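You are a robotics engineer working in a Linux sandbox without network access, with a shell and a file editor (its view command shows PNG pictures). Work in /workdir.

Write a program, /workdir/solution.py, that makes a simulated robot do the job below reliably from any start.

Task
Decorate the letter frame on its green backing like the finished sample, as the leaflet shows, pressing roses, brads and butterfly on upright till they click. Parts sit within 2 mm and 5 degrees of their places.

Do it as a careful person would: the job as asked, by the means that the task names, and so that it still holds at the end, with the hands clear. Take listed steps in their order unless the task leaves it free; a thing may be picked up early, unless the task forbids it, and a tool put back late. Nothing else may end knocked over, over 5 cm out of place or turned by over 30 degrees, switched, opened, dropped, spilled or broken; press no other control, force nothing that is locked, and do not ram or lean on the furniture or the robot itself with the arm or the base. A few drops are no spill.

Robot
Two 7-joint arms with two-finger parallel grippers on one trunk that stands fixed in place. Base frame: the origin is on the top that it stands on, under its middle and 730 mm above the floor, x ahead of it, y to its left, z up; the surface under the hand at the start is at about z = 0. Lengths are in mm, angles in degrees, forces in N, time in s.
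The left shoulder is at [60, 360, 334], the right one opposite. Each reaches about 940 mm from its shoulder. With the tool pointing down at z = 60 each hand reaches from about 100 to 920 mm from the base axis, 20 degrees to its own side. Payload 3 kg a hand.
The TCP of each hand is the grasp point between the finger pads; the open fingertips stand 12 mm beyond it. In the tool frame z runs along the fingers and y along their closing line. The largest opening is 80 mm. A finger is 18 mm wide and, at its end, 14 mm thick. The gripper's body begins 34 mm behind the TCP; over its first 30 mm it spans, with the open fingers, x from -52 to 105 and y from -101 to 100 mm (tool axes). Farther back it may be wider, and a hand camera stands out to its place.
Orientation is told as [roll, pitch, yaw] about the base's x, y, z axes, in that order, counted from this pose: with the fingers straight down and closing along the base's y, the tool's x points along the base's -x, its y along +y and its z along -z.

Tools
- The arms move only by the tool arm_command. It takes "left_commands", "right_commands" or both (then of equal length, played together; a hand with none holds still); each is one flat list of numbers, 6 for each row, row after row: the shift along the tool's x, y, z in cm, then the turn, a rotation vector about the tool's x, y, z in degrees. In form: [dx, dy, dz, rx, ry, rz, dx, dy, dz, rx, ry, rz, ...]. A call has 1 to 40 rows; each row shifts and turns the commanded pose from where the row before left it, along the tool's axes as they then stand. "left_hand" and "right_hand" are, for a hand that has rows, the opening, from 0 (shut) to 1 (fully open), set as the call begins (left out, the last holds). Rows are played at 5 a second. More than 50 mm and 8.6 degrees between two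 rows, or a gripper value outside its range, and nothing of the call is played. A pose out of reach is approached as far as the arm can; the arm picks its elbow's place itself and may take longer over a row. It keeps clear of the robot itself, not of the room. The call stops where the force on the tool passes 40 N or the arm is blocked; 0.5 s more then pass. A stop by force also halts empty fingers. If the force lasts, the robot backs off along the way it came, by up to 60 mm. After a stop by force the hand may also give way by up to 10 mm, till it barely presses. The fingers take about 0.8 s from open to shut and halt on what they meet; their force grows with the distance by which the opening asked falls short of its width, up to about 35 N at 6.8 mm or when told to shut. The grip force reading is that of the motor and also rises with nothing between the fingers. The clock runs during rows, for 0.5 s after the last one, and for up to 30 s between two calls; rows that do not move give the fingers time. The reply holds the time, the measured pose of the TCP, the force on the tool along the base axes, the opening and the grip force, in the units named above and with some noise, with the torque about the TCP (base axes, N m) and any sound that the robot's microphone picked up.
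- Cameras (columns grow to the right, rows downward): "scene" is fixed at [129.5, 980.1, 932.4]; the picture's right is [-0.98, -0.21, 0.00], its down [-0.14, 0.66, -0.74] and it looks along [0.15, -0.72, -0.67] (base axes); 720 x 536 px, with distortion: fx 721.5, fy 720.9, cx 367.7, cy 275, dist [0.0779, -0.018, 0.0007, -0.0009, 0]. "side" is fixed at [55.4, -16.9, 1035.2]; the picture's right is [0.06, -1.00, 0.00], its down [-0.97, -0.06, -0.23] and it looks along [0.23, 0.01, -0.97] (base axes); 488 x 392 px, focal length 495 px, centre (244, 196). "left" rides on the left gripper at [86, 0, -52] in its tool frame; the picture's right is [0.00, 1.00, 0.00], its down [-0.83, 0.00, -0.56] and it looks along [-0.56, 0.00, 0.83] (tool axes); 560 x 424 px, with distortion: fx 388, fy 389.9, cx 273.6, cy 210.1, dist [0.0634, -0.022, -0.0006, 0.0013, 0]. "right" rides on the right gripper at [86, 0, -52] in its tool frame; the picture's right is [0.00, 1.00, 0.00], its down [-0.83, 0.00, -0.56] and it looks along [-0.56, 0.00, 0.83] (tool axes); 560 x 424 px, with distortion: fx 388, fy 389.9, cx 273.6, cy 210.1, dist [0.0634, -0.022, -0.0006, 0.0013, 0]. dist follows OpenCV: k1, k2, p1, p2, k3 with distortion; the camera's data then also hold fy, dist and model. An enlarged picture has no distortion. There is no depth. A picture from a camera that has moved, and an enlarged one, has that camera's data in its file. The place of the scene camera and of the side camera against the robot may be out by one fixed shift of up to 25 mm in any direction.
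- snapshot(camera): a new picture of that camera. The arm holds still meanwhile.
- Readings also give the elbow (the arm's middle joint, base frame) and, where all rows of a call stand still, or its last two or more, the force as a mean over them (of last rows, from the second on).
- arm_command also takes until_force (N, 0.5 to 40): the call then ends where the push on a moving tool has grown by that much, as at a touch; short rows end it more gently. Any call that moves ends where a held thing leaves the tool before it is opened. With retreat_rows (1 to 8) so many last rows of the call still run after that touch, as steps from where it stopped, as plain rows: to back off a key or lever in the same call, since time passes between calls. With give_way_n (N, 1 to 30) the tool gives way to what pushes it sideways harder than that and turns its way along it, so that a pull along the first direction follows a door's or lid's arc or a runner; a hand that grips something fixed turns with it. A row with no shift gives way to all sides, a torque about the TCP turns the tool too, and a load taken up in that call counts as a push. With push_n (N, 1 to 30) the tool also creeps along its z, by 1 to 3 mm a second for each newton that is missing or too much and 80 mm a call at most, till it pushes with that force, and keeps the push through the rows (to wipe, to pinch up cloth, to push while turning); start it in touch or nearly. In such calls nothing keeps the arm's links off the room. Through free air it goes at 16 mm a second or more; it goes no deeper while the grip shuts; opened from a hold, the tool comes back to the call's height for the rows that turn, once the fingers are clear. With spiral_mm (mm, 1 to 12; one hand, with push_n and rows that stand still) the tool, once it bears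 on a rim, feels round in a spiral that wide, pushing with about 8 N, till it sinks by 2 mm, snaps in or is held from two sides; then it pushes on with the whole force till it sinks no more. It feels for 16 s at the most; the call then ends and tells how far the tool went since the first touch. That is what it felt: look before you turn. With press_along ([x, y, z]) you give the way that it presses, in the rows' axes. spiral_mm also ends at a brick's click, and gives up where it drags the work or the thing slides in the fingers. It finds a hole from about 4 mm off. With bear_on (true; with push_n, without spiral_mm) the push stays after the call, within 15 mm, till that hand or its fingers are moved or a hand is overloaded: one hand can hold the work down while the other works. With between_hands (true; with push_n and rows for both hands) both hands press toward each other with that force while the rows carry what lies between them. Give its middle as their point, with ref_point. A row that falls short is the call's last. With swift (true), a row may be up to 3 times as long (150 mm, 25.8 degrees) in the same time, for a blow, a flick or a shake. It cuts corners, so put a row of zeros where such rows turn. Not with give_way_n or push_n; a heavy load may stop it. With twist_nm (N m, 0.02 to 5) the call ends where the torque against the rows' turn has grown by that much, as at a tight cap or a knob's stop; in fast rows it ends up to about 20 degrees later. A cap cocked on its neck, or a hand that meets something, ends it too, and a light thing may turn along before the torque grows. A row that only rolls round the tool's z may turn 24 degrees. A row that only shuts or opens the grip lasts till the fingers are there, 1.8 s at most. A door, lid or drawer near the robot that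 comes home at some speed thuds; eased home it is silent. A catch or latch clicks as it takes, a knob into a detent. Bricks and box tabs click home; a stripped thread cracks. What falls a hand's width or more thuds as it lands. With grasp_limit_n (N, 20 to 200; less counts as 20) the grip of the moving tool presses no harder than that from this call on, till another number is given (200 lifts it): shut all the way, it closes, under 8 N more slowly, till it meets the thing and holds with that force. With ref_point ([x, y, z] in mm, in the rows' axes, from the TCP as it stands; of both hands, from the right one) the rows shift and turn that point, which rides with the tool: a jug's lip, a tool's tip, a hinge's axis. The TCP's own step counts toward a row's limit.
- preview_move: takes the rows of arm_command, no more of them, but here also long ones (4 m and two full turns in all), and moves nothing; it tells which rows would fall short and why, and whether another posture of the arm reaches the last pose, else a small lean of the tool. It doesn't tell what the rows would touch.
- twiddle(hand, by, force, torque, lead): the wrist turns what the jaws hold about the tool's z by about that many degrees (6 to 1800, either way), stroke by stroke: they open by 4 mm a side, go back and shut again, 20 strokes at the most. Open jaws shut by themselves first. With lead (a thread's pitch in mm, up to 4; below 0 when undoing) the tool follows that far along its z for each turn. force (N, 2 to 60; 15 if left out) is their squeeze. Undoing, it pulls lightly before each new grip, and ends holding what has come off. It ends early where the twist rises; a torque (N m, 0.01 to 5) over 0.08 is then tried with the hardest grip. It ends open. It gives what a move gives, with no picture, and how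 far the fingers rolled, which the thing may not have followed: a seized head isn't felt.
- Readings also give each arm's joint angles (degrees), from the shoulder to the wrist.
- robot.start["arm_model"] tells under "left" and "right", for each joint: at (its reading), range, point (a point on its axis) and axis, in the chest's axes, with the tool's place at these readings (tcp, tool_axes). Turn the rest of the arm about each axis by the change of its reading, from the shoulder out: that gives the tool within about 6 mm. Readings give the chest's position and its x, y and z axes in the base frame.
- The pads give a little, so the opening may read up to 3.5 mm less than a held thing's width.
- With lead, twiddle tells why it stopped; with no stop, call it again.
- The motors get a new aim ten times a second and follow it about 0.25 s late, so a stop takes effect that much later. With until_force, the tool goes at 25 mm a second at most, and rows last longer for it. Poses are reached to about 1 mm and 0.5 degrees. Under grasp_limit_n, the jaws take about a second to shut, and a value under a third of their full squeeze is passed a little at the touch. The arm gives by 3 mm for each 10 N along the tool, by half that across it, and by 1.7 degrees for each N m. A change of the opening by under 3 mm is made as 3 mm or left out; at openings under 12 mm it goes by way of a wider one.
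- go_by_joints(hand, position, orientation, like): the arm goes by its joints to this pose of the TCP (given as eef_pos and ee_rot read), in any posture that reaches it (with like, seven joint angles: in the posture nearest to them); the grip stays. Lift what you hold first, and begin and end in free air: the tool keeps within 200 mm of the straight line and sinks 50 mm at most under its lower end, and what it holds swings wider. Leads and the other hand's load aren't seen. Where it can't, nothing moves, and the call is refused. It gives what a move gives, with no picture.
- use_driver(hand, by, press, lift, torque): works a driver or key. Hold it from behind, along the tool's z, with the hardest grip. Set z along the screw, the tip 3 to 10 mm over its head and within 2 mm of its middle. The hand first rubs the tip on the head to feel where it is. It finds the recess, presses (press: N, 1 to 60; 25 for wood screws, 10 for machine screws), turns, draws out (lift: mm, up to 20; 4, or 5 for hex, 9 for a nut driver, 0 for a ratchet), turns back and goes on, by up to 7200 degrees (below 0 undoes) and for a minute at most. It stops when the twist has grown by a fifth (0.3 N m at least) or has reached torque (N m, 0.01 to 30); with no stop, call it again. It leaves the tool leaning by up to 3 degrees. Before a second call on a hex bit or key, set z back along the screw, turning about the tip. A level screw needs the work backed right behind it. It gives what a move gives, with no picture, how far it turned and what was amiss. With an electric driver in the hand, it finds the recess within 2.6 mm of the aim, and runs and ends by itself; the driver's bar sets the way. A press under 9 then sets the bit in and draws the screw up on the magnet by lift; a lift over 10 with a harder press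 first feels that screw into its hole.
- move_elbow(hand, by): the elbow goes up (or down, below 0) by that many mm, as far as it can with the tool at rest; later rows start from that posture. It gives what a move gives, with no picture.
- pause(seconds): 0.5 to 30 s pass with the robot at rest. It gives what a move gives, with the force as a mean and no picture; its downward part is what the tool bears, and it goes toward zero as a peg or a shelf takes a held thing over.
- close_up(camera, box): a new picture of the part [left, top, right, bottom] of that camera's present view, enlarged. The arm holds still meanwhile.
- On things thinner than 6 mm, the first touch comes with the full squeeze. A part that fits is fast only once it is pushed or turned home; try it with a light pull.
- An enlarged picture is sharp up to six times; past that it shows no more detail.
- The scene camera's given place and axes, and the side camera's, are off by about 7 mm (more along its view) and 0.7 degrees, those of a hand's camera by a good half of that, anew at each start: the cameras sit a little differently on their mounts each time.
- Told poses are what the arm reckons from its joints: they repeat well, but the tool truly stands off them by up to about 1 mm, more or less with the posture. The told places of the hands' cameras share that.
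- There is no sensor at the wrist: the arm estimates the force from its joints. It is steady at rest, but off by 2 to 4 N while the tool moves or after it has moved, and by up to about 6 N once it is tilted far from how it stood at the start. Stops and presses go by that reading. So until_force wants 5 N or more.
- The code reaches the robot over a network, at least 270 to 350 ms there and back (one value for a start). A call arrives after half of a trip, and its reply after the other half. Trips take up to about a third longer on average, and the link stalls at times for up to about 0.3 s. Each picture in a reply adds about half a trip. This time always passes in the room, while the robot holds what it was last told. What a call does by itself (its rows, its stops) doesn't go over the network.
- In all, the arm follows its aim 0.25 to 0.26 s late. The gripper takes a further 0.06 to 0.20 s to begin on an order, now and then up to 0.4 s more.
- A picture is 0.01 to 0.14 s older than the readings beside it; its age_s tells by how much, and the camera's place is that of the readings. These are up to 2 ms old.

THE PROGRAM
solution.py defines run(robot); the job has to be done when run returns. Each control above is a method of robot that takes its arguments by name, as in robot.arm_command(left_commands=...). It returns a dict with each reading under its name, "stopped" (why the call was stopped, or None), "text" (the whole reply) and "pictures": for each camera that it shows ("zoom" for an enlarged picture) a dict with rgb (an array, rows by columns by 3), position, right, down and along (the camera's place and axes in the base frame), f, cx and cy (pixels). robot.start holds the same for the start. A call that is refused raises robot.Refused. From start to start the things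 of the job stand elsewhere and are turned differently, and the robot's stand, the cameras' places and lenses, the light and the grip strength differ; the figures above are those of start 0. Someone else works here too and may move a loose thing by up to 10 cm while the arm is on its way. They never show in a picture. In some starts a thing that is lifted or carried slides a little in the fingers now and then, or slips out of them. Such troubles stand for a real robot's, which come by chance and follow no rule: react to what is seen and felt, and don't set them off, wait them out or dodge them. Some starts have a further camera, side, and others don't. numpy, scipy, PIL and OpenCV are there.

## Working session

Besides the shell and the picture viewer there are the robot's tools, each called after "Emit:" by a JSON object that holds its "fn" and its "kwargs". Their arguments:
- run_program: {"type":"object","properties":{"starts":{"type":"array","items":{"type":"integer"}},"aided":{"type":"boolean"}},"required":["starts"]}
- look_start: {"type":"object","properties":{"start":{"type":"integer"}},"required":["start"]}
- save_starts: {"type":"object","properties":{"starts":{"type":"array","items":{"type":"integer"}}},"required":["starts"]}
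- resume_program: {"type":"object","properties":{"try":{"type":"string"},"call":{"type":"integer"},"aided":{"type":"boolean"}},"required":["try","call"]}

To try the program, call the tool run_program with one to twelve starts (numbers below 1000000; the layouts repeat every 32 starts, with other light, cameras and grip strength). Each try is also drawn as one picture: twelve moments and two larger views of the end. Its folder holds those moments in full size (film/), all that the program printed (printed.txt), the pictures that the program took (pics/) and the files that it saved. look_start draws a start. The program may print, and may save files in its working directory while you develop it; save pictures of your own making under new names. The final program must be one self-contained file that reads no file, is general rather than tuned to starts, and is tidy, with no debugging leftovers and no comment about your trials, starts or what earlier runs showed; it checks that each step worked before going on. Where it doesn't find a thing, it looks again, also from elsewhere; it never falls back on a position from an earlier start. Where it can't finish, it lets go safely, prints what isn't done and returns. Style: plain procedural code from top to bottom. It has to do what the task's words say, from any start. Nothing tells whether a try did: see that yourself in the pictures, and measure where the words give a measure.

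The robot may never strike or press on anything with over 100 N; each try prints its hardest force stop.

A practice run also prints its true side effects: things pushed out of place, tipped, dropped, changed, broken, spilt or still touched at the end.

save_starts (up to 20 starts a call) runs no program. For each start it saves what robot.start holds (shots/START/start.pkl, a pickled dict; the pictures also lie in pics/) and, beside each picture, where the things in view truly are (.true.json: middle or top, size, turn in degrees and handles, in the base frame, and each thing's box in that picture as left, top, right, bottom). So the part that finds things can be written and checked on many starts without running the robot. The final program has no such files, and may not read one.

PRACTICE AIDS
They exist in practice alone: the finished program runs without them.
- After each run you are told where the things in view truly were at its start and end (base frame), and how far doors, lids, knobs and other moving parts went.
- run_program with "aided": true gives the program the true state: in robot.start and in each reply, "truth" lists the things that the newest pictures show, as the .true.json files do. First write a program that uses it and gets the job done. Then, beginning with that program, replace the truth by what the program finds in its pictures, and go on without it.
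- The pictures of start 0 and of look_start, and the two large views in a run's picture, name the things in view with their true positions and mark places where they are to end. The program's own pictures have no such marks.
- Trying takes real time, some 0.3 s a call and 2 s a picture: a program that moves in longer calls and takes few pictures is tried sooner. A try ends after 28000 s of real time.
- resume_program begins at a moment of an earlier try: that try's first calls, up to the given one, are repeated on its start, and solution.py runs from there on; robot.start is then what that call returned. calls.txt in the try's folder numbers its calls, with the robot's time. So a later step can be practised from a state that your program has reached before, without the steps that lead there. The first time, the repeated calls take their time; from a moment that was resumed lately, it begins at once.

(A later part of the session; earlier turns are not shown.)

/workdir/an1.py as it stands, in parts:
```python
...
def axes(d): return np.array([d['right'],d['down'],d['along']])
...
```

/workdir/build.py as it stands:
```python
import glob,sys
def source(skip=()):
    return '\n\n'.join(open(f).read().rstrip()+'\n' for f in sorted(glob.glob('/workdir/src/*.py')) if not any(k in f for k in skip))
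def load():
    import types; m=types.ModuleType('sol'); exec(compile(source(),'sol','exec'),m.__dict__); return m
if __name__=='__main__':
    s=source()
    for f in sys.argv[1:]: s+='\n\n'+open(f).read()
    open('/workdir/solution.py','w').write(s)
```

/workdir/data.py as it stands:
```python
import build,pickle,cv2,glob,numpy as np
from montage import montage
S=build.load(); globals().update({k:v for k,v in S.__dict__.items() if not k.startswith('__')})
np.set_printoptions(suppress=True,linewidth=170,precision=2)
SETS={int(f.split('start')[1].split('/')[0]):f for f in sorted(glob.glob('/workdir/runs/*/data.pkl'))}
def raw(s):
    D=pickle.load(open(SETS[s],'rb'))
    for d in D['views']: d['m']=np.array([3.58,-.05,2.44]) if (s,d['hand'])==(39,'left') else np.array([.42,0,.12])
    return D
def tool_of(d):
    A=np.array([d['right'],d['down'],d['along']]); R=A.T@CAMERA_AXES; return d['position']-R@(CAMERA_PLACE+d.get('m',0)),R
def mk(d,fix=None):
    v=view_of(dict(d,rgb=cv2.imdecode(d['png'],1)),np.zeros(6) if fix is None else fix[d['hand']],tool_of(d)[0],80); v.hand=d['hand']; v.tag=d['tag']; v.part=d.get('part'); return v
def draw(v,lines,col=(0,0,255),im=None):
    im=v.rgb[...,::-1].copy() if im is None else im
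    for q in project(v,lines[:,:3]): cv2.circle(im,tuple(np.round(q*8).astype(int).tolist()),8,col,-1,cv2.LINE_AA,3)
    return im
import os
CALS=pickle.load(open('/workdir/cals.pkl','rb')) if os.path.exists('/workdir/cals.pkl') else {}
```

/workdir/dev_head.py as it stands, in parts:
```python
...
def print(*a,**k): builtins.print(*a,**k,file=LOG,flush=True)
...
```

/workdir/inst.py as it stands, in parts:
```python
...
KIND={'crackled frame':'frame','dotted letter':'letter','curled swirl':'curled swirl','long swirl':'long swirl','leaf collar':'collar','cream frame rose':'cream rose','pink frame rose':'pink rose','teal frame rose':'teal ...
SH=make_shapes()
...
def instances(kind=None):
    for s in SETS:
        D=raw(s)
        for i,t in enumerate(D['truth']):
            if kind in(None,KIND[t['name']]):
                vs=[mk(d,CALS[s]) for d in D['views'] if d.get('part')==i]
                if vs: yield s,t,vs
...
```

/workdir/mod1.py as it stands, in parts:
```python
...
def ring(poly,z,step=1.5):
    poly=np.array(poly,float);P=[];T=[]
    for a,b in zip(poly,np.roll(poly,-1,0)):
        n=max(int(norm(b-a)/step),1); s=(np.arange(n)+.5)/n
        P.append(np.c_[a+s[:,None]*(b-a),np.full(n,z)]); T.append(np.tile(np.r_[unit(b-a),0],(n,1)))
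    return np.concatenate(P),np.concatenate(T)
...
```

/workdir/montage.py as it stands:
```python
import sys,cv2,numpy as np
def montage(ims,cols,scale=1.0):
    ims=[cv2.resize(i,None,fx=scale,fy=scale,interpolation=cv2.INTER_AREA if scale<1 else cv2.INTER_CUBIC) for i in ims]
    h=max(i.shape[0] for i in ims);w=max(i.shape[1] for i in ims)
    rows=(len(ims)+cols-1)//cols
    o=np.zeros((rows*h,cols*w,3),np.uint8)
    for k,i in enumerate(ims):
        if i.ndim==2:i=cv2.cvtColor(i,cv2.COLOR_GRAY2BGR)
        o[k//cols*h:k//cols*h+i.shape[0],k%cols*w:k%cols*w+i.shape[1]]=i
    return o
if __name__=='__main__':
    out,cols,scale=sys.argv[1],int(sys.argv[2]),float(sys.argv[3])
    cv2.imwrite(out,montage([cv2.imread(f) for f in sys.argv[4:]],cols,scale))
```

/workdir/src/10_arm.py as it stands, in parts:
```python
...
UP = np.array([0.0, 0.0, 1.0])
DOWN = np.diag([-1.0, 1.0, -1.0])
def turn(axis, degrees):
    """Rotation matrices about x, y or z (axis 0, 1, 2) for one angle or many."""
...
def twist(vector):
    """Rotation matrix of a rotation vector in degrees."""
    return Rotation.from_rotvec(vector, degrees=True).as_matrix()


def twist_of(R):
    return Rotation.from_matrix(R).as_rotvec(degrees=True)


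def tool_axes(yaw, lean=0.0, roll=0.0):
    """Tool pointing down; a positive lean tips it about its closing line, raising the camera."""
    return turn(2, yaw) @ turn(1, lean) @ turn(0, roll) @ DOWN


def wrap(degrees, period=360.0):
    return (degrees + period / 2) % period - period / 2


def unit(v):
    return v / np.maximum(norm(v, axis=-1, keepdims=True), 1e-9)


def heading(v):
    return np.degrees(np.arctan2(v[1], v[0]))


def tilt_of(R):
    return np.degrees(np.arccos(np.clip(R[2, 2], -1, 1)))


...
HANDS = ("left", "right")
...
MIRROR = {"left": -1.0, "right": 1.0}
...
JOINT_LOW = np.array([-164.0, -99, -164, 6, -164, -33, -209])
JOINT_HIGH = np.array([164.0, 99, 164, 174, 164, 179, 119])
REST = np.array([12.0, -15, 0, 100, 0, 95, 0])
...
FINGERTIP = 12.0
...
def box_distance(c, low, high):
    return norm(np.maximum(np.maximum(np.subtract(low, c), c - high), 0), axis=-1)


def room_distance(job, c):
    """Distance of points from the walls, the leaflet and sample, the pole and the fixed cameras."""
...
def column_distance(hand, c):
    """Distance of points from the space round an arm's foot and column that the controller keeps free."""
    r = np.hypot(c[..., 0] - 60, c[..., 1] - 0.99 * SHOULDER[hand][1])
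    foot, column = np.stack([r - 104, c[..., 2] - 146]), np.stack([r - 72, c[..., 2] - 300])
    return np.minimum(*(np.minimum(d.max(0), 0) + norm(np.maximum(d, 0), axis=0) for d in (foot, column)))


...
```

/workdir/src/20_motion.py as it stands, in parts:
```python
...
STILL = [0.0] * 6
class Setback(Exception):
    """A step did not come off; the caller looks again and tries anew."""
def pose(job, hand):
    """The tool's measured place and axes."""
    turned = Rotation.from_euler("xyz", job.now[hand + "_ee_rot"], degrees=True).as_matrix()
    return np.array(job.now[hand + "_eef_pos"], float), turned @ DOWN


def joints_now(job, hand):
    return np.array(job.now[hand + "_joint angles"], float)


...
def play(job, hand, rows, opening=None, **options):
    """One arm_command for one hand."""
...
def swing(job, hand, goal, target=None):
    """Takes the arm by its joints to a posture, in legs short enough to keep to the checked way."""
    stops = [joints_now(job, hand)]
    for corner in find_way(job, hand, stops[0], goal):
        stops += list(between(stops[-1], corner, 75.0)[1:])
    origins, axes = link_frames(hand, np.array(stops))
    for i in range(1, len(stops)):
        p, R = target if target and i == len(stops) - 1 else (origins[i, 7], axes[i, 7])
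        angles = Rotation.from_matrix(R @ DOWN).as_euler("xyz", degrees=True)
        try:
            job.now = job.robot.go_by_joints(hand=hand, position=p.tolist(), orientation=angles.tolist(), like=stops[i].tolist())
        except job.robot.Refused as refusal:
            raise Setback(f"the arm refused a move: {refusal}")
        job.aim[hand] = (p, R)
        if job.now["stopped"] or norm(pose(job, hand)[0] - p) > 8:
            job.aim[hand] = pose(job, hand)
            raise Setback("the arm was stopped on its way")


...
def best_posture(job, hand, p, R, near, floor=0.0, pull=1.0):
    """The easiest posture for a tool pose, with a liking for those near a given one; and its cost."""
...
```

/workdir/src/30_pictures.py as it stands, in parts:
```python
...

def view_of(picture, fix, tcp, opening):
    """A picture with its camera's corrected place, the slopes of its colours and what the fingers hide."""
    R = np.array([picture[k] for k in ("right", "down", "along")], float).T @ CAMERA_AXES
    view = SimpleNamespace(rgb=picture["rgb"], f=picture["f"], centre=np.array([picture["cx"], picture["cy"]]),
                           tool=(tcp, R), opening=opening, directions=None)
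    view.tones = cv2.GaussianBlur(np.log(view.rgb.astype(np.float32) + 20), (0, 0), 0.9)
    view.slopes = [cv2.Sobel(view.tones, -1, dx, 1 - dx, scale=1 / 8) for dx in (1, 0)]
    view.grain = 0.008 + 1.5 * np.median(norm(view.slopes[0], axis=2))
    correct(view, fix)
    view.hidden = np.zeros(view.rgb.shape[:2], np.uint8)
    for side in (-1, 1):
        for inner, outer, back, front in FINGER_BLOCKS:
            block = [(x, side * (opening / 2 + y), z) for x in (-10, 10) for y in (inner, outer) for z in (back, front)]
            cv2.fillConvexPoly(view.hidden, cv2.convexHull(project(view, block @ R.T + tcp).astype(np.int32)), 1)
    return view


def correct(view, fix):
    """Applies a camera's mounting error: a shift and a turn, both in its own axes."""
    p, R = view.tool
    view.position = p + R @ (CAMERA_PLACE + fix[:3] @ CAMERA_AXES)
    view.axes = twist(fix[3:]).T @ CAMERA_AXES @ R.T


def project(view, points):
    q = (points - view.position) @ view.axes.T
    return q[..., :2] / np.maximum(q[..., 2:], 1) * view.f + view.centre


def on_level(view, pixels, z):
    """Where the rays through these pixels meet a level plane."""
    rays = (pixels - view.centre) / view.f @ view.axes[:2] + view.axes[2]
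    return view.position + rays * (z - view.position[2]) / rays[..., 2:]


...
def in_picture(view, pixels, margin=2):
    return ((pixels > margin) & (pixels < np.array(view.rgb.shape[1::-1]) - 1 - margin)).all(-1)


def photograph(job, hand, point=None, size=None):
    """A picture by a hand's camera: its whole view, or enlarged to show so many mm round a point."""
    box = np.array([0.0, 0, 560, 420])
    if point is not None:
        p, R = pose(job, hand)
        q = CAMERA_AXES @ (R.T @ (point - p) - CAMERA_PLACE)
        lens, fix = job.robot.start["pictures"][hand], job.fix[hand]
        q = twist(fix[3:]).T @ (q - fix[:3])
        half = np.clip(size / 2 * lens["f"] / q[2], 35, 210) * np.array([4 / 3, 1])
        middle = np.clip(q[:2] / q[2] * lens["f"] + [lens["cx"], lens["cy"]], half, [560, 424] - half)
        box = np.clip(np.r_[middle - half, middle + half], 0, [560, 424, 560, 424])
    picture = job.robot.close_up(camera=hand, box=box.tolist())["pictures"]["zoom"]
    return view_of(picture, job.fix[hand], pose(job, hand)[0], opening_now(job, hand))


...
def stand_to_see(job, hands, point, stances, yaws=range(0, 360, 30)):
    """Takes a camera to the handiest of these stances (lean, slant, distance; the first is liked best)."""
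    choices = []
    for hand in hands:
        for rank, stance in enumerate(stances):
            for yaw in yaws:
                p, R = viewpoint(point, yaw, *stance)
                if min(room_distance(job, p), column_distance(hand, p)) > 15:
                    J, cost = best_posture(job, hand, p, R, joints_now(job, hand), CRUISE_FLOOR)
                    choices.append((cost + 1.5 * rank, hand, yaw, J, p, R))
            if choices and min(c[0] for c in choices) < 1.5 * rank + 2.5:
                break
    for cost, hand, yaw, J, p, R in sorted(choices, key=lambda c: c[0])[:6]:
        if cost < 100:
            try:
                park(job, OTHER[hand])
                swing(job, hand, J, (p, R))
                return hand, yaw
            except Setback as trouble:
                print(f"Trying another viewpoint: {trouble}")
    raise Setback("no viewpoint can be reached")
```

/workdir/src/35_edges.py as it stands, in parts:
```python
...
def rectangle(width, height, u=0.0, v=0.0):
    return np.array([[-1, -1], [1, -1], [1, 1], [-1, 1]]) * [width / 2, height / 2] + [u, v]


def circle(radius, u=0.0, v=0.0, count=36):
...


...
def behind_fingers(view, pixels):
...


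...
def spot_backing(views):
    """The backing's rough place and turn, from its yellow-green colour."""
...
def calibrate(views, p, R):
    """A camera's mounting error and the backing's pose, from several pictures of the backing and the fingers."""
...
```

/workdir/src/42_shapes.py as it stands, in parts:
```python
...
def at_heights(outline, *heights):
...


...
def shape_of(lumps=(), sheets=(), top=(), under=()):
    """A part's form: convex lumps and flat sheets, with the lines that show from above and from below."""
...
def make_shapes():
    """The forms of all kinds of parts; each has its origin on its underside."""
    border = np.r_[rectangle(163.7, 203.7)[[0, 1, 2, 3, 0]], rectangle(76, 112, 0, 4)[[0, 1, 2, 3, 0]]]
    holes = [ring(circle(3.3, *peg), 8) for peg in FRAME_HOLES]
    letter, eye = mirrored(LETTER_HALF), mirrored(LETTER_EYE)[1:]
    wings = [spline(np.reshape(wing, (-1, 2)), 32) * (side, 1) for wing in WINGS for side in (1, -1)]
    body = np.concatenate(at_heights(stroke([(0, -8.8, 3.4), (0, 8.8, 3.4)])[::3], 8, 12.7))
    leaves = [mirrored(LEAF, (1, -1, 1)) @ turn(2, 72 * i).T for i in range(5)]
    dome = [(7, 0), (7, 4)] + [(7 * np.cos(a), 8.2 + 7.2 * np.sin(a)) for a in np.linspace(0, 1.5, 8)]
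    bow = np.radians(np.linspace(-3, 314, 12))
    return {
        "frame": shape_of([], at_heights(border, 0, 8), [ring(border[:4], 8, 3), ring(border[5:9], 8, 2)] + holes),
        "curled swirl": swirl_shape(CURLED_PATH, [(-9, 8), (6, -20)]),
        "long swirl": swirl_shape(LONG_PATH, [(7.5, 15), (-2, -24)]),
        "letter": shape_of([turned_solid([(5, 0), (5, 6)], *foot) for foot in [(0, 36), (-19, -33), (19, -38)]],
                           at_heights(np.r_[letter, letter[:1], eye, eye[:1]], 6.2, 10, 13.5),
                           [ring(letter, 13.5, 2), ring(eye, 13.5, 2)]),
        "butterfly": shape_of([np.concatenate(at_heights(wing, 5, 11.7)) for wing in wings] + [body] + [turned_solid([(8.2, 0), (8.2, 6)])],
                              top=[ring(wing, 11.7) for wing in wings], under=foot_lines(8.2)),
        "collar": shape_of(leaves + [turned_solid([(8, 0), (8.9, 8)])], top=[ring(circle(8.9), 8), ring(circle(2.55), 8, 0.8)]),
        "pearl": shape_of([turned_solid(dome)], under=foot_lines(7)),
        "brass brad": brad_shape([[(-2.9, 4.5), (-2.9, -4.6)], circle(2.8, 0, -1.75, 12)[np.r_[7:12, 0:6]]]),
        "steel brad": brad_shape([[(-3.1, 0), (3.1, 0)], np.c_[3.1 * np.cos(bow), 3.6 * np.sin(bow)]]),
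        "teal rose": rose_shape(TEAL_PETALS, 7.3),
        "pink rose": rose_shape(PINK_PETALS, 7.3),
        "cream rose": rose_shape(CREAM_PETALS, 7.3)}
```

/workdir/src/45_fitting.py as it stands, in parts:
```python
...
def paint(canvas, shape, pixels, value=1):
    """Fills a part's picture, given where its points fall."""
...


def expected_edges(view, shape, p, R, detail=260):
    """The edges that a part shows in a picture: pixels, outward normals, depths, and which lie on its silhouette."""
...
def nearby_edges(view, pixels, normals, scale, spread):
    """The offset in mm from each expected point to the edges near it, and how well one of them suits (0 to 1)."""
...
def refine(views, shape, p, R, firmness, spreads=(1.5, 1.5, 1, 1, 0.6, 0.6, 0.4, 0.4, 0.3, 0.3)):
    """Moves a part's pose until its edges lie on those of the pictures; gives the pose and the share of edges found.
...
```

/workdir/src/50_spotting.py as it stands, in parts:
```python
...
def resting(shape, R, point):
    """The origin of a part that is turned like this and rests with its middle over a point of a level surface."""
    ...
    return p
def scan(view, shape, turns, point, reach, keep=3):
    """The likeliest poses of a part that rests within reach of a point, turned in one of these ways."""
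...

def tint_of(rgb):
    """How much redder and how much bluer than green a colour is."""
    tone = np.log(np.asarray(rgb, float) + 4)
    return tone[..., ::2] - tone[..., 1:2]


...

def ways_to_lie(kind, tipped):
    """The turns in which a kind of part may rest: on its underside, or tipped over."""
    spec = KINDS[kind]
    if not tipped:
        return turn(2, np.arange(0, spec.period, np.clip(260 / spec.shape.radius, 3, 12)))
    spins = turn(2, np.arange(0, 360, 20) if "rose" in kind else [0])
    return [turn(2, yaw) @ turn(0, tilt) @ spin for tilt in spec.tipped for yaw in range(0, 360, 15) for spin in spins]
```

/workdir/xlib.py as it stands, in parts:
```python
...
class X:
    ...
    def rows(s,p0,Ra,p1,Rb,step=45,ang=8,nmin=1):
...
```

```bash
cd /workdir; cp -r src src_old3; python3 - <<'E'
import re
def sub(f,a,b,n=1):
    s=open(f).read(); assert a in s,(f,a); open(f,'w').write(s.replace(a,b,n))
sub('src/10_arm.py','JOINT_HIGH = np.array([164.0, 99, 164, 174,','JOINT_HIGH = np.array([164.0, 99, 164, 169,')
sub('src/20_motion.py','return np.array(job.now[hand + "_eef_pos"], float), turned @ DOWN','return job.now[hand + "_eef_pos"] + job.bias[hand], turned @ DOWN')
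sub('src/20_motion.py','''            job.now = job.robot.go_by_joints(hand=hand, position=p.tolist(), orientation=angles.tolist(), like=stops[i].tolist())''','''            job.now = job.robot.go_by_joints(hand=hand, position=(p - job.bias[hand]).tolist(),
                                             orientation=angles.tolist(), like=stops[i].tolist())''')
sub('src/20_motion.py','''    swing(job, hand, J, (p, R))''','''    swing(job, hand, J, (p, R))
    play(job, hand, [STILL])''')
sub('src/30_pictures.py','''                swing(job, hand, J, (p, R))
''','''                swing(job, hand, J, (p, R))
                play(job, hand, [STILL])
''')
sub('src/42_shapes.py','''    return {
''','''    return {
        "backing": shape_of([], at_heights(rectangle(179.7, 219.7), 0), [ring(rectangle(84, 120, 0, 4), 0, 2.5)]),
''')
sub('src/42_shapes.py','"""The forms of all kinds of parts; each has its origin on its underside."""','"""The forms of all kinds of parts; each has its origin on its underside, the backing on its top."""')
E
cat > src/44_kinds.py <<'E'
SHAPES = make_shapes()


def kind_of(name, tint, tips, grips, waist=None, tipped=(), period=360, clicks=False):
    """What there is to know about a kind of part.

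    tint: its colour; tips: the lowest and highest level for the fingertips; grips: middle, direction and width of each;
    waist: where a round part is held when it lies tipped over; tipped: the tilts at which it then rests.
    """
    return SimpleNamespace(shape=SHAPES[name], tint=np.array(tint), tips=tips, grips=grips, waist=waist,
                           tipped=tipped, period=period, clicks=clicks)


def round_kind(name, tint, tips, width, waist, tipped, period=360):
    return kind_of(name, tint, tips, [(0, 0, angle, width) for angle in range(0, 180, 15)], waist, tipped, period, True)


KINDS = {
    "frame": kind_of("frame", (-0.05, 0.03), (1.6, 3), [(-60, 4, 0, 44), (60, 4, 0, 44), (0, 81, 90, 42), (0, -77, 90, 50)]),
    "curled swirl": kind_of("curled swirl", (0.40, -0.28), (3, 6), [(1.9, -16.2, 44, 12.3), (-8.6, 6, 5, 11.5)]),
    "long swirl": kind_of("long swirl", (0.42, -0.30), (3, 6), [(8.4, 0.1, 174, 12.6), (6.6, -8.1, 164, 13)]),
    "letter": kind_of("letter", (0.44, -0.42), (9.3, 10.3), [(0, 4, 0, 45.6)]),
    "butterfly": kind_of("butterfly", (0.53, -0.56), (3.5, 7), [(0, 9, 0, 53.5), (0, -7, 0, 40.3)], clicks=True),
    "collar": kind_of("collar", (-0.13, -0.43), (2, 4), [(*turn(2, a)[:2, 0] * 2.5, a, 48.5) for a in range(0, 360, 72)], period=72),
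    "pearl": round_kind("pearl", (0.10, -0.10), (2.5, 5.5), 14, 7, (98, 125, 150, 175), 1),
    "brass brad": round_kind("brass brad", (0.39, -0.64), (2.5, 5.5), 17.8, 5, (35, 90, 180)),
    "steel brad": round_kind("steel brad", (0.12, -0.08), (2.5, 5.5), 17.8, 5, (35, 90, 180)),
    "teal rose": round_kind("teal rose", (-0.32, -0.21), (5, 9), 23.6, 12, (62, 180)),
    "pink rose": round_kind("pink rose", (0.52, 0.02), (5, 9), 32, 13, (45, 180)),
    "cream rose": round_kind("cream rose", (0.11, -0.32), (5, 9), 36.4, 14, (38, 180))}

# The leaflet's order: each part, what it sits on, its place there, and how far its pegs stand up.
DESIGN = [
    ("frame", "backing", (0, 0, 0), 8),
    ("curled swirl", "frame", (-65, 70, 8), 5), ("long swirl", "frame", (65, -60, 8), 5), ("letter", "backing", (0, 0, 0), 5),
    ("butterfly", "frame", (0, 81, 8), 5), ("collar", "frame", (60, 40, 8), 13), ("collar", "frame", (-60, -26, 8), 13),
    ("pearl", "frame", (70, 78, 8), 5), ("pearl", "frame", (47, 89, 8), 5),
    ("brass brad", "frame", (-20, -75, 8), 5), ("steel brad", "frame", (4, -75, 8), 5), ("steel brad", "frame", (28, -75, 8), 5),
    ("teal rose", "frame", (-62, 21, 8), 5), ("teal rose", "frame", (63, -5, 8), 5), ("teal rose", "frame", (-55, -78, 8), 5),
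    ("pink rose", "frame", (60, 40, 16), 5), ("cream rose", "frame", (-60, -26, 16), 5)]
FRAME_PEGS = [(-74, 78, 13), (-59, 50, 13), (72.5, -45, 13), (63, -84, 13)] + [
    (u, v, z + rise) for kind, base, (u, v, z), rise in DESIGN if base == "frame" and "swirl" not in kind]
ORANGE_TINT = np.array([0.40, -0.635])
E
python3 - <<'E'
from inst import *
# widths of candidate grips from the clouds
for k,g in [('curled swirl',(1.9,-16.2,44)),('curled swirl',(-8.6,6,5)),('curled swirl',(-8,4,8)),('curled swirl',(-7.5,0,15)),('long swirl',(8.4,.1,174)),('long swirl',(6.6,-8.1,164)),('butterfly',(0,9,0)),('butterfly',(0,-7,0)),('collar',(2.5,0,0)),('collar',(8,0,90))]:
    c=np.r_[SH[k].cloud,SH[k].top[:,:3]]; 
    if k=='collar': c=np.concatenate([ring(SH[k].cloud[sp],None,.3)[:,:3] for sp,_ in SH[k].pieces[:5]])
    q=(c-[g[0],g[1],0])@turn(2,g[2]); m=(abs(q[:,1])<9)&(abs(q[:,0])<(35 if 'swirl' not in k else 24)); a=q[m]
    print(k,g,a[:,0].min().round(1),a[:,0].max().round(1),'at',a[a[:,0].argmin(),1].round(1),a[a[:,0].argmax(),1].round(1))
E
```

```text
curled swirl (1.9, -16.2, 44) -6.2 6.0 at 0.6 -8.5
curled swirl (-8.6, 6, 5) -5.7 23.5 at 0.9 8.4
curled swirl (-8, 4, 8) -6.0 23.4 at 0.3 8.0
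curled swirl (-7.5, 0, 15) -5.6 23.8 at -0.8 6.9
long swirl (8.4, 0.1, 174) -6.3 6.3 at -1.2 -8.3
long swirl (6.6, -8.1, 164) -6.6 6.4 at 1.2 -8.5
butterfly (0, 9, 0) -26.9 26.9 at 2.0 2.0
butterfly (0, -7, 0) -20.2 20.2 at -2.4 -2.4
collar (2.5, 0, 0) -24.2 24.3 at 8.9 0.2
collar (8, 0, 90) -25.6 25.6 at 0.1 -0.1
```

```bash
cd /workdir; python3 - <<'E'
from inst import *
c=SH['curled swirl'].cloud
for a in (0,10,20,30,40):
    q=(c-[0,13,0])@turn(2,a); m=(abs(q[:,1])<9); b=q[m]; print(a,b[:,0].min().round(1),b[:,0].max().round(1),b[b[:,0].argmin(),1].round(1),b[b[:,0].argmax(),1].round(1))
E
python3 - <<'E'
def sub(f,a,b,n=1):
    s=open(f).read(); assert a in s,(f,a); open(f,'w').write(s.replace(a,b,n))
import os; os.chdir('/workdir')
sub('src/44_kinds.py','(-8.6, 6, 5, 11.5)','(0, 13, 20, 28.6)')
sub('src/44_kinds.py','[(0, 9, 0, 53.5), (0, -7, 0, 40.3)]','[(0, -1.1, 90, 26.5)]')
s=open('src/50_spotting.py').read()
s=s[:s.index('def tint_of')]+'''def ways_to_lie(kind, tipped):
    """The turns in which a kind of part may rest: on its underside, or tipped over."""
    spec = KINDS[kind]
    if not tipped:
        return turn(2, np.arange(0, spec.period, np.clip(260 / spec.shape.radius, 3, 12)))
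    spins = turn(2, np.arange(0, 360, 20) if "rose" in kind else [0])
    return [turn(2, yaw) @ turn(0, tilt) @ spin for tilt in spec.tipped
            for yaw in range(0, 360, 15 if tilt < 180 or len(spins) == 1 else 360) for spin in spins]


def outline_of(view, shape, p, R):
    """A mask of where a part shows in a picture."""
    return paint(np.zeros_like(view.hidden), shape, project(view, shape.cloud @ R.T + p))


def without(view, parts, margin=2.0):
    """The same picture with these parts, and so many mm round them, counted as hidden."""
    hidden = view.hidden.copy()
    for part in parts:
        depth = (part.p - view.position) @ view.axes[2]
        if depth > 40:
            width = 2 * int(margin * view.f / depth + 0.5) + 1
            hidden |= cv2.dilate(outline_of(view, SHAPES[part.kind], part.p, part.R), np.ones((width, width), np.uint8))
    return SimpleNamespace(**{**vars(view), "hidden": hidden, "directions": None})


def tint_under(view, mask):
    """How much redder and how much bluer than green a picture is under a mask."""
    tone = np.log(np.add(cv2.mean(view.rgb, cv2.erode(mask, None) & ~view.hidden)[:3], 4))
    return tone[::2] - tone[1] - view.cast


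def appraise(view, kind, p, R):
    """A guess at a part, with the share of its edges that show, how far its colour is off, and its merit."""
    shape = SHAPES[kind]
    pixels, normals, depths, _ = expected_edges(view, shape, p, R)
    scale = view.f / depths
    worth = nearby_edges(view, pixels, normals, scale, max(0.35, 1.2 / scale.mean()))[1]
    apart = norm(pixels[:, None] - pixels, axis=2) / scale.mean()
    length = 2.5 * (1 + shape.radius / 40) / np.exp(-0.5 * (apart / (1 + shape.radius / 40)) ** 2).sum(1)
    seen = length * (in_picture(view, pixels) & ~behind_fingers(view, pixels))
    off = norm(tint_under(view, outline_of(view, shape, p, R)) - KINDS[kind].tint)
    share = seen @ worth / max(seen.sum(), 0.6 * length.sum())
    merit = seen.sum() * (share - 0.3 - 6 * max(off - 0.08, 0) ** 2)
    return SimpleNamespace(kind=kind, p=p, R=R, share=share, off=off, merit=merit)


def guesses(view, kind, tipped, point, reach):
    """The appraised poses in which a kind of part suits the picture best near a point."""
    shape = SHAPES[kind]
    first = 1 + shape.radius / 30
    return [appraise(view, kind, *refine([view], shape, p, R, [0, 0, 1, 0.06, 0.06, 0], (first, first, 1, 1, 0.6, 0.6, 0.4, 0.3, 0.3))[:2])
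            for p, R in scan(view, shape, ways_to_lie(kind, tipped), point, reach)]


def identify(view, kinds, point, reach):
    """The part of one of these kinds that lies over a point, or within reach of it; None if nothing suits."""
    found = []
    for tipped in (False, True):
        for kind in kinds:
            if KINDS[kind].tipped or not tipped:
                found += guesses(view, kind, tipped, point, reach + 0.7 * SHAPES[kind].radius * (len(kinds) > 1))
        best = max(found, key=lambda part: part.merit)
        if best.share > 0.7 and best.off < 0.15 and best.merit > 35:
            break
    return best if best.share > 0.38 and best.merit > 6 else None
'''
open('src/50_spotting.py','w').write(s)
sub('src/30_pictures.py','def view_of(picture, fix, tcp, opening):','def view_of(picture, fix, cast, tcp, opening):')
sub('src/30_pictures.py','opening=opening, directions=None)','opening=opening, cast=cast, directions=None)')
sub('src/30_pictures.py','view_of(picture, job.fix[hand], pose','view_of(picture, job.fix[hand], job.cast[hand], pose')
sub('data.py',"np.zeros(6) if fix is None else fix[d['hand']],tool_of","np.zeros(6) if fix is None else fix[d['hand']],0 if fix is None else fix.get('cast'+d['hand'],0),tool_of")
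E
cat > t6.py <<'E'
from inst import *
import time,sys
for s in SETS:
    D=raw(s)
    for h in HANDS:
        vs=[mk(d,CALS[s]) for d in D['views'] if d['tag']=='cal' and d['hand']==h]; p,R=CALS[s]['B'+h]
        orange=shape_of([],at_heights(rectangle(76,112,0,4),0))
        CALS[s]['cast'+h]=CALS[s].get('cast'+h,0)+np.median([tint_under(v,outline_of(v,orange,p,R)) for v in vs],0)-ORANGE_TINT
pickle.dump(CALS,open('cals.pkl','wb'))
rng=np.random.default_rng(0); rows=[]
small=[k for k in KINDS if k!='frame']
for s,t,vs in instances():
    k=KIND[t['name']]
    for v in vs[:1]:
        c=np.array(t['centre'],float); B,BR=CALS[s]['B'+v.hand]; c[2]=B[2]-14+(6 if t['foot_top_z'][0]>3 else 0); c[:2]+=rng.normal(0,3,2)
        G=[(g,tip) for kk in (small if k!='frame' else [k]) for tip in (0,1) if KINDS[kk].tipped or not tip for g in guesses(v,kk,tip,c,8+.7*SH[kk].radius)]
        G.sort(key=lambda g:-g[0].merit); rows.append((s,k,t,G))
        ok=lambda g:g.kind==k and abs(tilt_of(g.R)-t['tilt'])<20 and (t['tilt']>20 or abs(wrap(heading(g.R[:,0])-t['yaw'],KINDS[k].period))<8)
        a=[g for g,_ in G if ok(g)]; b=[g for g,_ in G if not ok(g)]
        f=lambda g:f'{g.kind}/{tilt_of(g.R):.0f} m{g.merit:.0f} s{g.share:.2f} o{g.off:.2f}'
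        if not a or b and b[0].merit>.6*a[0].merit or a[0].share<.6 or a[0].off>.13 or k=='frame': print(s,k,t['tilt'],'|',f(a[0]) if a else None,'|',f(b[0]) if b else '',flush=True)
pickle.dump(rows,open('rows.pkl','wb'))
E
time python3 t6.py
```

```text
0 -14.4 14.1 -3.6 1.1
10 -15.4 14.7 -7.0 2.4
20 -16.9 15.0 -7.1 3.7
30 -18.6 15.4 -6.8 1.0
40 -21.5 15.5 -8.8 2.4
34 frame 0 | frame/0 m722 s0.94 o0.03 | frame/0 m589 s0.82 o0.03
34 curled swirl 0 | curled swirl/1 m117 s0.93 o0.15 | steel brad/88 m13 s0.65 o0.21
34 brass brad 0 | brass brad/1 m53 s0.92 o0.07 | brass brad/177 m39 s0.84 o0.07
34 steel brad 0 | steel brad/3 m54 s0.94 o0.05 | steel brad/178 m42 s0.89 o0.05
34 steel brad 0 | steel brad/3 m53 s0.92 o0.04 | steel brad/3 m50 s0.89 o0.04
34 pearl 98 | pearl/92 m31 s0.89 o0.01 | pearl/12 m23 s0.78 o0.01
45 frame 0 | frame/0 m737 s0.96 o0.03 | 
45 curled swirl 11 | curled swirl/3 m99 s0.80 o0.01 | curled swirl/5 m67 s0.64 o0.02
45 brass brad 0 | brass brad/2 m54 s0.93 o0.08 | brass brad/178 m39 s0.84 o0.08
45 steel brad 0 | steel brad/2 m55 s0.95 o0.05 | steel brad/2 m52 s0.92 o0.06
45 steel brad 0 | steel brad/3 m52 s0.91 o0.06 | steel brad/3 m49 s0.88 o0.06
39 frame 0 | frame/0 m727 s0.95 o0.04 | 
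39 brass brad 0 | brass brad/4 m52 s0.91 o0.05 | brass brad/177 m39 s0.85 o0.05
39 steel brad 0 | steel brad/4 m55 s0.95 o0.06 | steel brad/178 m45 s0.92 o0.06
39 steel brad 0 | steel brad/1 m56 s0.96 o0.04 | steel brad/4 m54 s0.94 o0.04
39 pearl 167 | pearl/177 m38 s0.94 o0.03 | pearl/5 m30 s0.97 o0.03
52 frame 0 | frame/0 m636 s0.87 o0.05 | frame/4 m324 s0.59 o0.05
52 brass brad 0 | brass brad/3 m53 s0.93 o0.12 | brass brad/177 m39 s0.86 o0.12
52 steel brad 0 | steel brad/3 m52 s0.92 o0.04 | steel brad/179 m40 s0.87 o0.04
52 steel brad 0 | steel brad/3 m45 s0.84 o0.04 | steel brad/179 m34 s0.78 o0.04
52 pearl 0 | pearl/1 m30 s0.97 o0.02 | pearl/179 m21 s0.66 o0.04
56 frame 3 | frame/3 m670 s0.90 o0.01 | frame/6 m297 s0.57 o0.01
56 brass brad 0 | brass brad/2 m53 s0.93 o0.12 | brass brad/178 m37 s0.83 o0.12
56 steel brad 0 | steel brad/3 m54 s0.94 o0.08 | steel brad/2 m53 s0.92 o0.08
56 steel brad 180 | steel brad/177 m48 s0.97 o0.09 | steel brad/7 m35 s0.71 o0.09
56 pearl 0 | pearl/1 m29 s0.97 o0.05 | pearl/179 m21 s0.65 o0.05
60 frame 0 | frame/0 m672 s0.90 o0.03 | frame/4 m387 s0.64 o0.03
60 curled swirl 0 | curled swirl/2 m116 s0.91 o0.14 | long swirl/10 m17 s0.50 o0.22
60 steel brad 0 | steel brad/1 m54 s0.94 o0.06 | steel brad/2 m51 s0.90 o0.06
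60 steel brad 0 | steel brad/2 m55 s0.96 o0.03 | steel brad/178 m44 s0.92 o0.03
60 pearl 0 | pearl/1 m30 s0.97 o0.02 | pearl/97 m26 s0.79 o0.02
real	2m36.342s
user	2m36.181s
sys	0m0.272s
```

```bash
cd /workdir; python3 - <<'E'
def sub(f,a,b,n=1):
    s=open(f).read(); assert a in s,(f,a); open(f,'w').write(s.replace(a,b,n))
sub('src/44_kinds.py','(0, 13, 20, 28.6)','(0, 12, 0, 28.5)')
s=open('src/50_spotting.py').read()
s=s[:s.index('def identify')]+'''def merit_of(part):
    return part.merit


def identify(view, kinds, point, reach):
    """The part of one of these kinds that lies within reach of a point; None if nothing suits."""
    def tried(kinds, tipped):
        return [part for kind in kinds if KINDS[kind].tipped or not tipped
                for part in guesses(view, kind, tipped, point, reach + 0.7 * SHAPES[kind].radius)]

    best = max(tried(kinds, False), key=merit_of)
    sure = best.share > 0.7 and best.off < 0.15
    best = max([best] + tried([best.kind] if sure else kinds, True), key=merit_of)
    return best if best.share > 0.38 and best.merit > 6 else None


def measure(views, part):
    """Settles a part's pose from two pictures, trying the turns that one picture leaves in doubt."""
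    shape = SHAPES[part.kind]
    middle = part.p + part.R @ shape.middle
    turns = [part.R]
    if "brad" in part.kind:
        turns += [part.R @ turn(2, 180)]
    elif not KINDS[part.kind].waist:
        turns += [twist(12 * np.array(axis)) @ part.R for axis in ((1, 0, 0), (-1, 0, 0), (0, 1, 0), (0, -1, 0))]
    fits = []
    for R in turns:
        p, R, _ = refine(views, shape, middle - R @ shape.middle, R, [0, 0, 0.1, 0.02, 0.02, 0], (2.5, 2, 1.5, 1, 1, 0.6, 0.6, 0.4, 0.3, 0.3))
        fits.append([appraise(view, part.kind, p, R) for view in views])
    best = max(fits, key=lambda fit: sum(map(merit_of, fit)))
    part.p, part.R = best[0].p, best[0].R
    return np.mean([guess.share for guess in best])
'''
open('src/50_spotting.py','w').write(s)
E
cat > src/55_search.py <<'E'
# ---------------------------------------------------------------- looking round

SMALL_KINDS = [kind for kind in KINDS if kind != "frame"]
OVERVIEW = [(34, 0, 430), (20, 14, 400), (45, -11, 400)]
NEARER = [(34, 0, 300), (45, -11, 300), (15, 19, 300)]


def backing_axes(job, points):
    return (points - job.backing.p) @ job.backing.R


def within(points, width, height, u=0.0, v=0.0):
    return (abs(points[..., 0] - u) < width / 2) & (abs(points[..., 1] - v) < height / 2)


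def level_at(job, points, margin=0.0):
    """The height of the table, the mat, the backing in its jig or the frame under each point."""
    q, m = backing_axes(job, points), 2 * margin
    level = np.where(within(q, 196 + m, 236 + m), 14.0, 6.0 * within(q, 720 + m, 320 + m, 0, -20))
    if job.seats[0].part:
        level[within(q, 164 + m, 204 + m) & ~within(q, 76 - m, 112 - m, 0, 4)] = 22.0
    return level


def grounded(job, point):
    return np.r_[point[:2], level_at(job, point[None])]


def seated_parts(job):
    return [seat.part for seat in job.seats if seat.part]


def find_backing(job):
    """Finds the backing roughly, from above."""
    views = []
    for hand, y, yaw in (("left", -30, 0), ("right", -150, 30), ("left", 150, -30)):
        try:
            stand_to_see(job, [hand], np.array([320.0, y, 0]), OVERVIEW, [yaw, yaw - 30, yaw + 30])
            views.append(photograph(job, hand))
            job.backing.p, job.backing.R = spot_backing(views)
            return
        except Setback as trouble:
            print(f"Looking for the backing again: {trouble}")
    raise Setback("the backing was not found")


def calibrate_hand(job, hand):
    """Looks at the backing from five sides to learn the camera's mounting and colour cast, and the arm's offset."""
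    views = []
    for yaws, stance in (([-90, -75, -105], (30, 0, 300)), ([-60, -75, -90, -45], (0, 40, 200)), ([0, 15, -15], (0, 34, 200)),
                         ([60, 75, 90, 45], (0, 40, 200)), ([90, 75, 60], (30, 0, 220))):
        try:
            stand_to_see(job, [hand], job.backing.p, [stance], np.add(yaws, 35 * MIRROR[hand]))
            views.append(photograph(job, hand))
        except Setback as trouble:
            print(f"One view of the backing is left out: {trouble}")
    fits = [calibrate(views, job.backing.p, job.backing.R @ turn(2, flip)) for flip in (0, 180) if len(views) > 2]
    fix, (p, R), agreement = max(fits, key=lambda fit: fit[2], default=(None, (None, None), 0))
    if agreement < 0.5:
        raise Setback(f"the {hand} camera could not be calibrated")
    orange = shape_of([], at_heights(rectangle(76, 112, 0, 4), 0))
    for view in views:
        correct(view, fix)
    job.cast[hand] += np.median([tint_under(view, outline_of(view, orange, p, R)) for view in views], 0) - ORANGE_TINT
    job.fix[hand], job.backing.R = fix, R
    if not job.calibrated:
        job.backing.p = np.r_[p[:2], 14.0]
    job.bias[hand] += job.backing.p - p
    job.aim[hand] = (job.aim[hand][0] + job.backing.p - p, job.aim[hand][1])
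    job.calibrated.append(hand)


def open_table(job, view):
    """A mask of where a picture shows the table, short of the display and the robot's feet."""
    pixels = np.stack(np.meshgrid(np.arange(560), np.arange(420)), -1)
    places = on_level(view, pixels, 8)
    free = (view.hidden == 0) & (room_distance(job, places) > -8) & (places[..., 0] > -40) & in_picture(view, pixels, 10)
    for z in (8, 70):
        for hand in HANDS:
            free &= column_distance(hand, on_level(view, pixels, z)) > -8 - z / 3
    return free


def busy_spots(view):
    """For each pixel, how much the picture round it changes in every direction, as it does at a small part."""
    gx, gy = view.slopes
    size = (gx * gx + gy * gy).sum(2) + (2 * view.grain) ** 2
    xx, xy, yy = (cv2.GaussianBlur((a * b).sum(2) / size, (0, 0), 5) for a, b in ((gx, gx), (gx, gy), (gy, gy)))
    return (xx + yy) / 2 - np.hypot((xx - yy) / 2, xy)


def middle_of(part):
    return part.p + part.R @ SHAPES[part.kind].middle


def covers(part, point):
    q = (point - part.p) @ part.R
    if part.kind == "frame":
        return within(q, 170, 210) and not within(q, 66, 102, 0, 4)
    return norm((point - middle_of(part))[:2]) < 0.6 * SHAPES[part.kind].radius + 3


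def note_part(job, part):
    """Adds a part to the loose ones, unless a likelier one is known in the same place."""
    rivals = [other for other in job.loose if covers(other, middle_of(part)) or covers(part, middle_of(other))]
    if all(other.merit < part.merit for other in rivals):
        job.loose = [other for other in job.loose if not any(other is rival for rival in rivals)] + [part]


def forget(job, part):
    job.loose = [other for other in job.loose if other is not part]


def survey(job, hand):
    """Finds the loose parts in a hand camera's present view, enlarging every spot that is not yet explained."""
    view = photograph(job, hand)
    under = grounded(job, on_level(view, view.centre, 6))
    if not job.seats[0].part and not any(part.kind == "frame" for part in job.loose):
        frame = max(guesses(view, "frame", False, np.r_[under[:2], 6], 260), key=merit_of)
        if frame.share > 0.55 and frame.off < 0.2:
            note_part(job, frame)
    free = open_table(job, view)
    free &= ~within(backing_axes(job, on_level(view, np.stack(np.meshgrid(np.arange(560), np.arange(420)), -1), 12)), 212, 252)
    spots = busy_spots(view) * free
    for _ in range(30):
        spots[without(view, job.loose, 9).hidden > 0] = 0
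        peak = np.array(np.unravel_index(spots.argmax(), spots.shape)[::-1])
        if spots.max() < 0.11:
            break
        point = grounded(job, on_level(view, peak, 12))
        part = identify(without(photograph(job, hand, point, 130), job.loose), SMALL_KINDS, point, 12)
        if part:
            note_part(job, part)
        cv2.circle(spots, peak.tolist(), 3 if part and not covers(part, point) else 12, 0, -1)


def look_over(job, hands, point, stances=OVERVIEW, yaws=range(0, 360, 30)):
    try:
        survey(job, stand_to_see(job, hands, point, stances, yaws)[0])
    except Setback as trouble:
        print(f"One look over the table is left out: {trouble}")


def sweep(job, hand):
    """Looks over a hand's half of the table."""
    for side in (115, 345):
        point = np.array([300.0, job.backing.p[1] - MIRROR[hand] * side, 0])
        look_over(job, [hand], point, OVERVIEW, MIRROR[hand] * np.array([90, 75, 105, -90]))


def loose_part(job, kind):
    """The likeliest loose part of a kind; where none is known, it looks where one was lost and then all over."""
    def known():
        return max((part for part in job.loose if part.kind == kind), key=merit_of, default=None)

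    places = [np.array([x, job.backing.p[1] + y, 0]) for x in (200, 420) for y in (-450, -220, 0, 220, 450)]
    places.sort(key=lambda place: norm(place - job.lost_at))
    for point, stances in [(job.lost_at, OVERVIEW)] + [(place, NEARER) for place in places]:
        if known():
            break
        look_over(job, job.calibrated, point, stances, job.random.integers(0, 360, 8))
    if not known():
        raise Setback(f"no {kind} was found")
    return known()
E
cat > src/60_planning.py <<'E'
# ---------------------------------------------------------------- choosing a grip

HOVER, STATION = 45.0, 130.0
LEANS = (0, 25, 45, 54, -22)


def way_out(R):
    """The direction in which open fingers leave a part: upward, within the plane of their pads."""
    return R @ unit((UP @ R - [0, 0, 1]) * [1, 0, 1])


def station(p, R):
    """The tool's place from which the camera looks down on a grip."""
    return p + STATION * way_out(R) - 30 * R[:, 0]


def hand_boxes(width, opening):
    """Boxes, in the tool's axes and to one side, that cover a finger between shut and open, and the gripper's body."""
    near, far = width / 2, opening / 2
    return np.array([[(-9, near, -10), (9, far + 14, 12)], [(-10, near + 8, -22), (10, far + 22, -6)],
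                     [(-10, near + 13, -40), (10, far + 29, -16)], [(-24, 0, -110), (24, 101, -34)],
                     [(-52, 0, -75), (-24, 17, -44.5)], [(66, 0, -75), (106, 21, -33)]])


def ground_gap(job, p, R, width, opening):
    """How far the hand's lowest corner stays over whatever surface lies under it."""
    boxes = hand_boxes(width, opening)
    corners = np.array([(x, side * y, z) for low, high in boxes for x in (low[0], high[0])
                        for y in np.linspace(low[1], high[1], 3) for z in (high[2],) for side in (1, -1)]) @ R.T + p
    return (corners[:, 2] - level_at(job, corners, 1.0)).min()


def obstacles(job, but):
    """Points on all parts but one, and on the frame's pegs."""
    parts = [part for part in job.loose + seated_parts(job)[1:] if part is not but]
    points = [np.r_[SHAPES[part.kind].cloud[::2], SHAPES[part.kind].top[::2, :3]] @ part.R.T + part.p for part in parts]
    frame = job.seats[0].part
    return np.concatenate(points + [np.array(FRAME_PEGS) @ frame.R.T + frame.p if frame else np.zeros((0, 3))])


def part_gap(points, p, R, width, opening):
    """How near the hand comes to these points, at a grip and on its way there."""
    points = points[(points[:, 2] > p[2] - 20) & (norm(points[:, :2] - p[:2], axis=1) < 130)]
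    q = (points - p - np.array([0, 12, 24])[:, None, None] * way_out(R)) @ R
    q[..., 1] = abs(q[..., 1])
    return min(box_distance(q, low, high).min(initial=20.0) for low, high in hand_boxes(width, opening))


def crowding(gap):
    return 10 * max(1 - gap / 5, 0) ** 2 + 25 * (gap < 0.7)


def levelled(R):
    return twist(unit(np.cross(R[:, 2], UP)) * tilt_of(R)) @ R


def grips_on(part):
    """Every way to grip a part where it lies: the tool's pose, the width, how far it may be raised, and whether it is square."""
    spec, tilt = KINDS[part.kind], tilt_of(part.R)
    for index, (u, v, angle, width) in enumerate(spec.grips):
        for flip, lean in ((flip, lean) for flip in (-90, 90) for lean in LEANS):
            if spec.waist and tilt > 13:
                R = tool_axes(heading(part.R[:, 2]) + angle + flip, lean)
                across = spec.shape.cloud @ part.R.T @ R[:, 1] if angle != 90 else np.array([-width, width]) / 2
                middle = part.p + spec.waist * part.R[:, 2]
                middle += R[:, 1] * ((across.min() + across.max()) / 2 - (middle - part.p) @ R[:, 1])
                yield SimpleNamespace(p=middle - R @ (-3, 0, 8), R=R, width=np.ptp(across), spare=3.0, square=False, cost=2.0 * (angle != 90))
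                continue
            for axes in [part.R] + [levelled(part.R)] * (tilt > 13):
                R = axes @ tool_axes(angle + flip, lean)
                p = part.p + part.R @ (u, v, spec.tips[0]) - R @ (-9 * np.clip(lean / 35, -1, 1), 0, FINGERTIP)
                yield SimpleNamespace(p=p, R=R, width=width, spare=spec.tips[1] - spec.tips[0], square=lean == 0 and tilt <= 13,
                                      cost=3.0 * (axes is not part.R) + (0 if spec.waist or part.kind in ("frame", "collar") else 2.0 * index))


def held_as(part, p, R):
    """A part's pose in the axes of a tool at this pose."""
    return (part.p - p) @ R, R.T @ part.R


def tool_for(hold, p, R):
    """The tool's pose that brings a part, held like this, to a pose."""
    return p - R @ hold[1].T @ hold[0], R @ hold[1].T


def seat_pose(job, seat):
    base = job.backing if seat.base == "backing" else job.seats[0].part
    return base.p + base.R @ seat.place, base.R


def righting(axis):
    """The lean that stands a held part up best, given its axis in the tool's axes, and the tilt that remains."""
    lean = np.clip(wrap(np.degrees(np.arctan2(axis[0], -axis[2])) - 15) + 15, -22, 52)
    return lean, np.degrees(np.arccos(np.clip(tool_axes(0, lean)[2] @ axis, -1, 1)))


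def reach_cost(job, hand, p, R, near=REST):
    """How hard it is for an arm to work at a pose and at its station; and the posture for the station."""
    J, cost = best_posture(job, hand, p, R, near, -40, 0.3)
    if cost > 100:
        return np.inf, None
    J, above = best_posture(job, hand, station(p, R), R, J, 0, 6)
    return cost + above / 2, J


def best_plan(job, part, seat, liked=None):
    """The best hand and grip to take a part straight to its seat, or else to a free spot where it will lie better."""
    points, goal = obstacles(job, part), seat_pose(job, seat)
    grips = []
    for grip in grips_on(part):
        lift = max(0.8 - ground_gap(job, grip.p, grip.R, grip.width, grip.width + 9), 0)
        grip.p = grip.p + lift * UP
        grip.cost += lift / 2 + 8 * max(lift - grip.spare, 0)
        if grip.cost < 30:
            grip.cost += crowding(part_gap(points, grip.p, grip.R, grip.width, grip.width + 9))
            grips.append(grip)
    plans = []
    for grip in grips:
        hold = held_as(part, grip.p, grip.R)
        for hand in job.calibrated:
            same = liked and liked.hand == hand and norm(twist_of(grip.R @ liked.R.T)) < 25
            cost = grip.cost + (hand != job.hand) - 4 * bool(same)
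            plans.append(SimpleNamespace(**{**vars(grip), "cost": cost + 35 + righting(hold[1][:, 2])[1] / 3}, hand=hand, turns=None))
            for spin in range(0, 360, KINDS[part.kind].period if part.kind == "collar" else 30 if part.kind == "pearl" else 360):
                if grip.square:
                    p, R = tool_for(hold, goal[0], goal[1] @ turn(2, spin))
                    plans.append(SimpleNamespace(**{**vars(grip), "cost": cost}, hand=hand, turns=turn(2, spin), goal=(p, R)))
    best = SimpleNamespace(cost=100.0)
    for plan in sorted(plans, key=lambda plan: plan.cost):
        if plan.turns is not None and plan.cost < best.cost:
            plan.cost += crowding(part_gap(points, *plan.goal, plan.width, plan.width + 5))
        if plan.turns is not None and plan.cost < best.cost:
            plan.cost += reach_cost(job, plan.hand, *plan.goal)[0]
        if plan.cost < best.cost:
            cost, plan.posture = reach_cost(job, plan.hand, plan.p, plan.R)
            plan.cost += cost
            best = min(best, plan, key=lambda plan: plan.cost)
    if best.cost >= 100:
        raise Setback(f"there is no way to grip the {part.kind}")
    return best


def free_spot(job, hand, part, hold, width):
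    """The tool's pose for laying a held part down, as upright as may be, where both hands get at it well."""
    shape, lean = SHAPES[part.kind], righting(hold[1][:, 2])[0]
    points = obstacles(job, part)
    spots = np.array([(u, v, -8) for u in range(-330, 331, 15) for v in range(-150, 121, 15)]) @ job.backing.R.T + job.backing.p
    rim = spots[:, None] + np.c_[circle(min(shape.radius, 110) + 22, count=16), np.zeros(16)]
    uneven = (level_at(job, rim) != 6).mean(1) + (level_at(job, spots) != 6)
    room = np.min([norm(spots - other.p, axis=1) - SHAPES[other.kind].radius for other in job.loose if other is not part]
                  + [np.full(len(spots), 200.0)], 0) - shape.radius
    from_feet = np.min([column_distance(side, spots) for side in HANDS] + [room_distance(job, spots) + 40], 0)
    costs = 60 * uneven + np.maximum(50 - room, 0) / 2 + np.maximum(130 - from_feet, 0) / 8 + norm(spots - middle_of(part), axis=1) / 200
    choices = []
    for index in np.argsort(costs)[:12:2]:
        for yaw in range(0, 360, 30):
            R = tool_axes(yaw, lean)
            p = resting(shape, R @ hold[1], spots[index]) - R @ hold[0]
            p = p + UP * max(1.0 - ground_gap(job, p, R, width, width + 9), 0.3)
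            cost, J = reach_cost(job, hand, p, R, joints_now(job, hand))
            choices.append((cost + costs[index] + crowding(part_gap(points, p, R, width, width + 9)), p, R, J))
    cost, p, R, J = min(choices, key=lambda choice: choice[0])
    if J is None:
        raise Setback("there is no free spot within reach")
    return p, R, J
E
```

```text
(no output)
```

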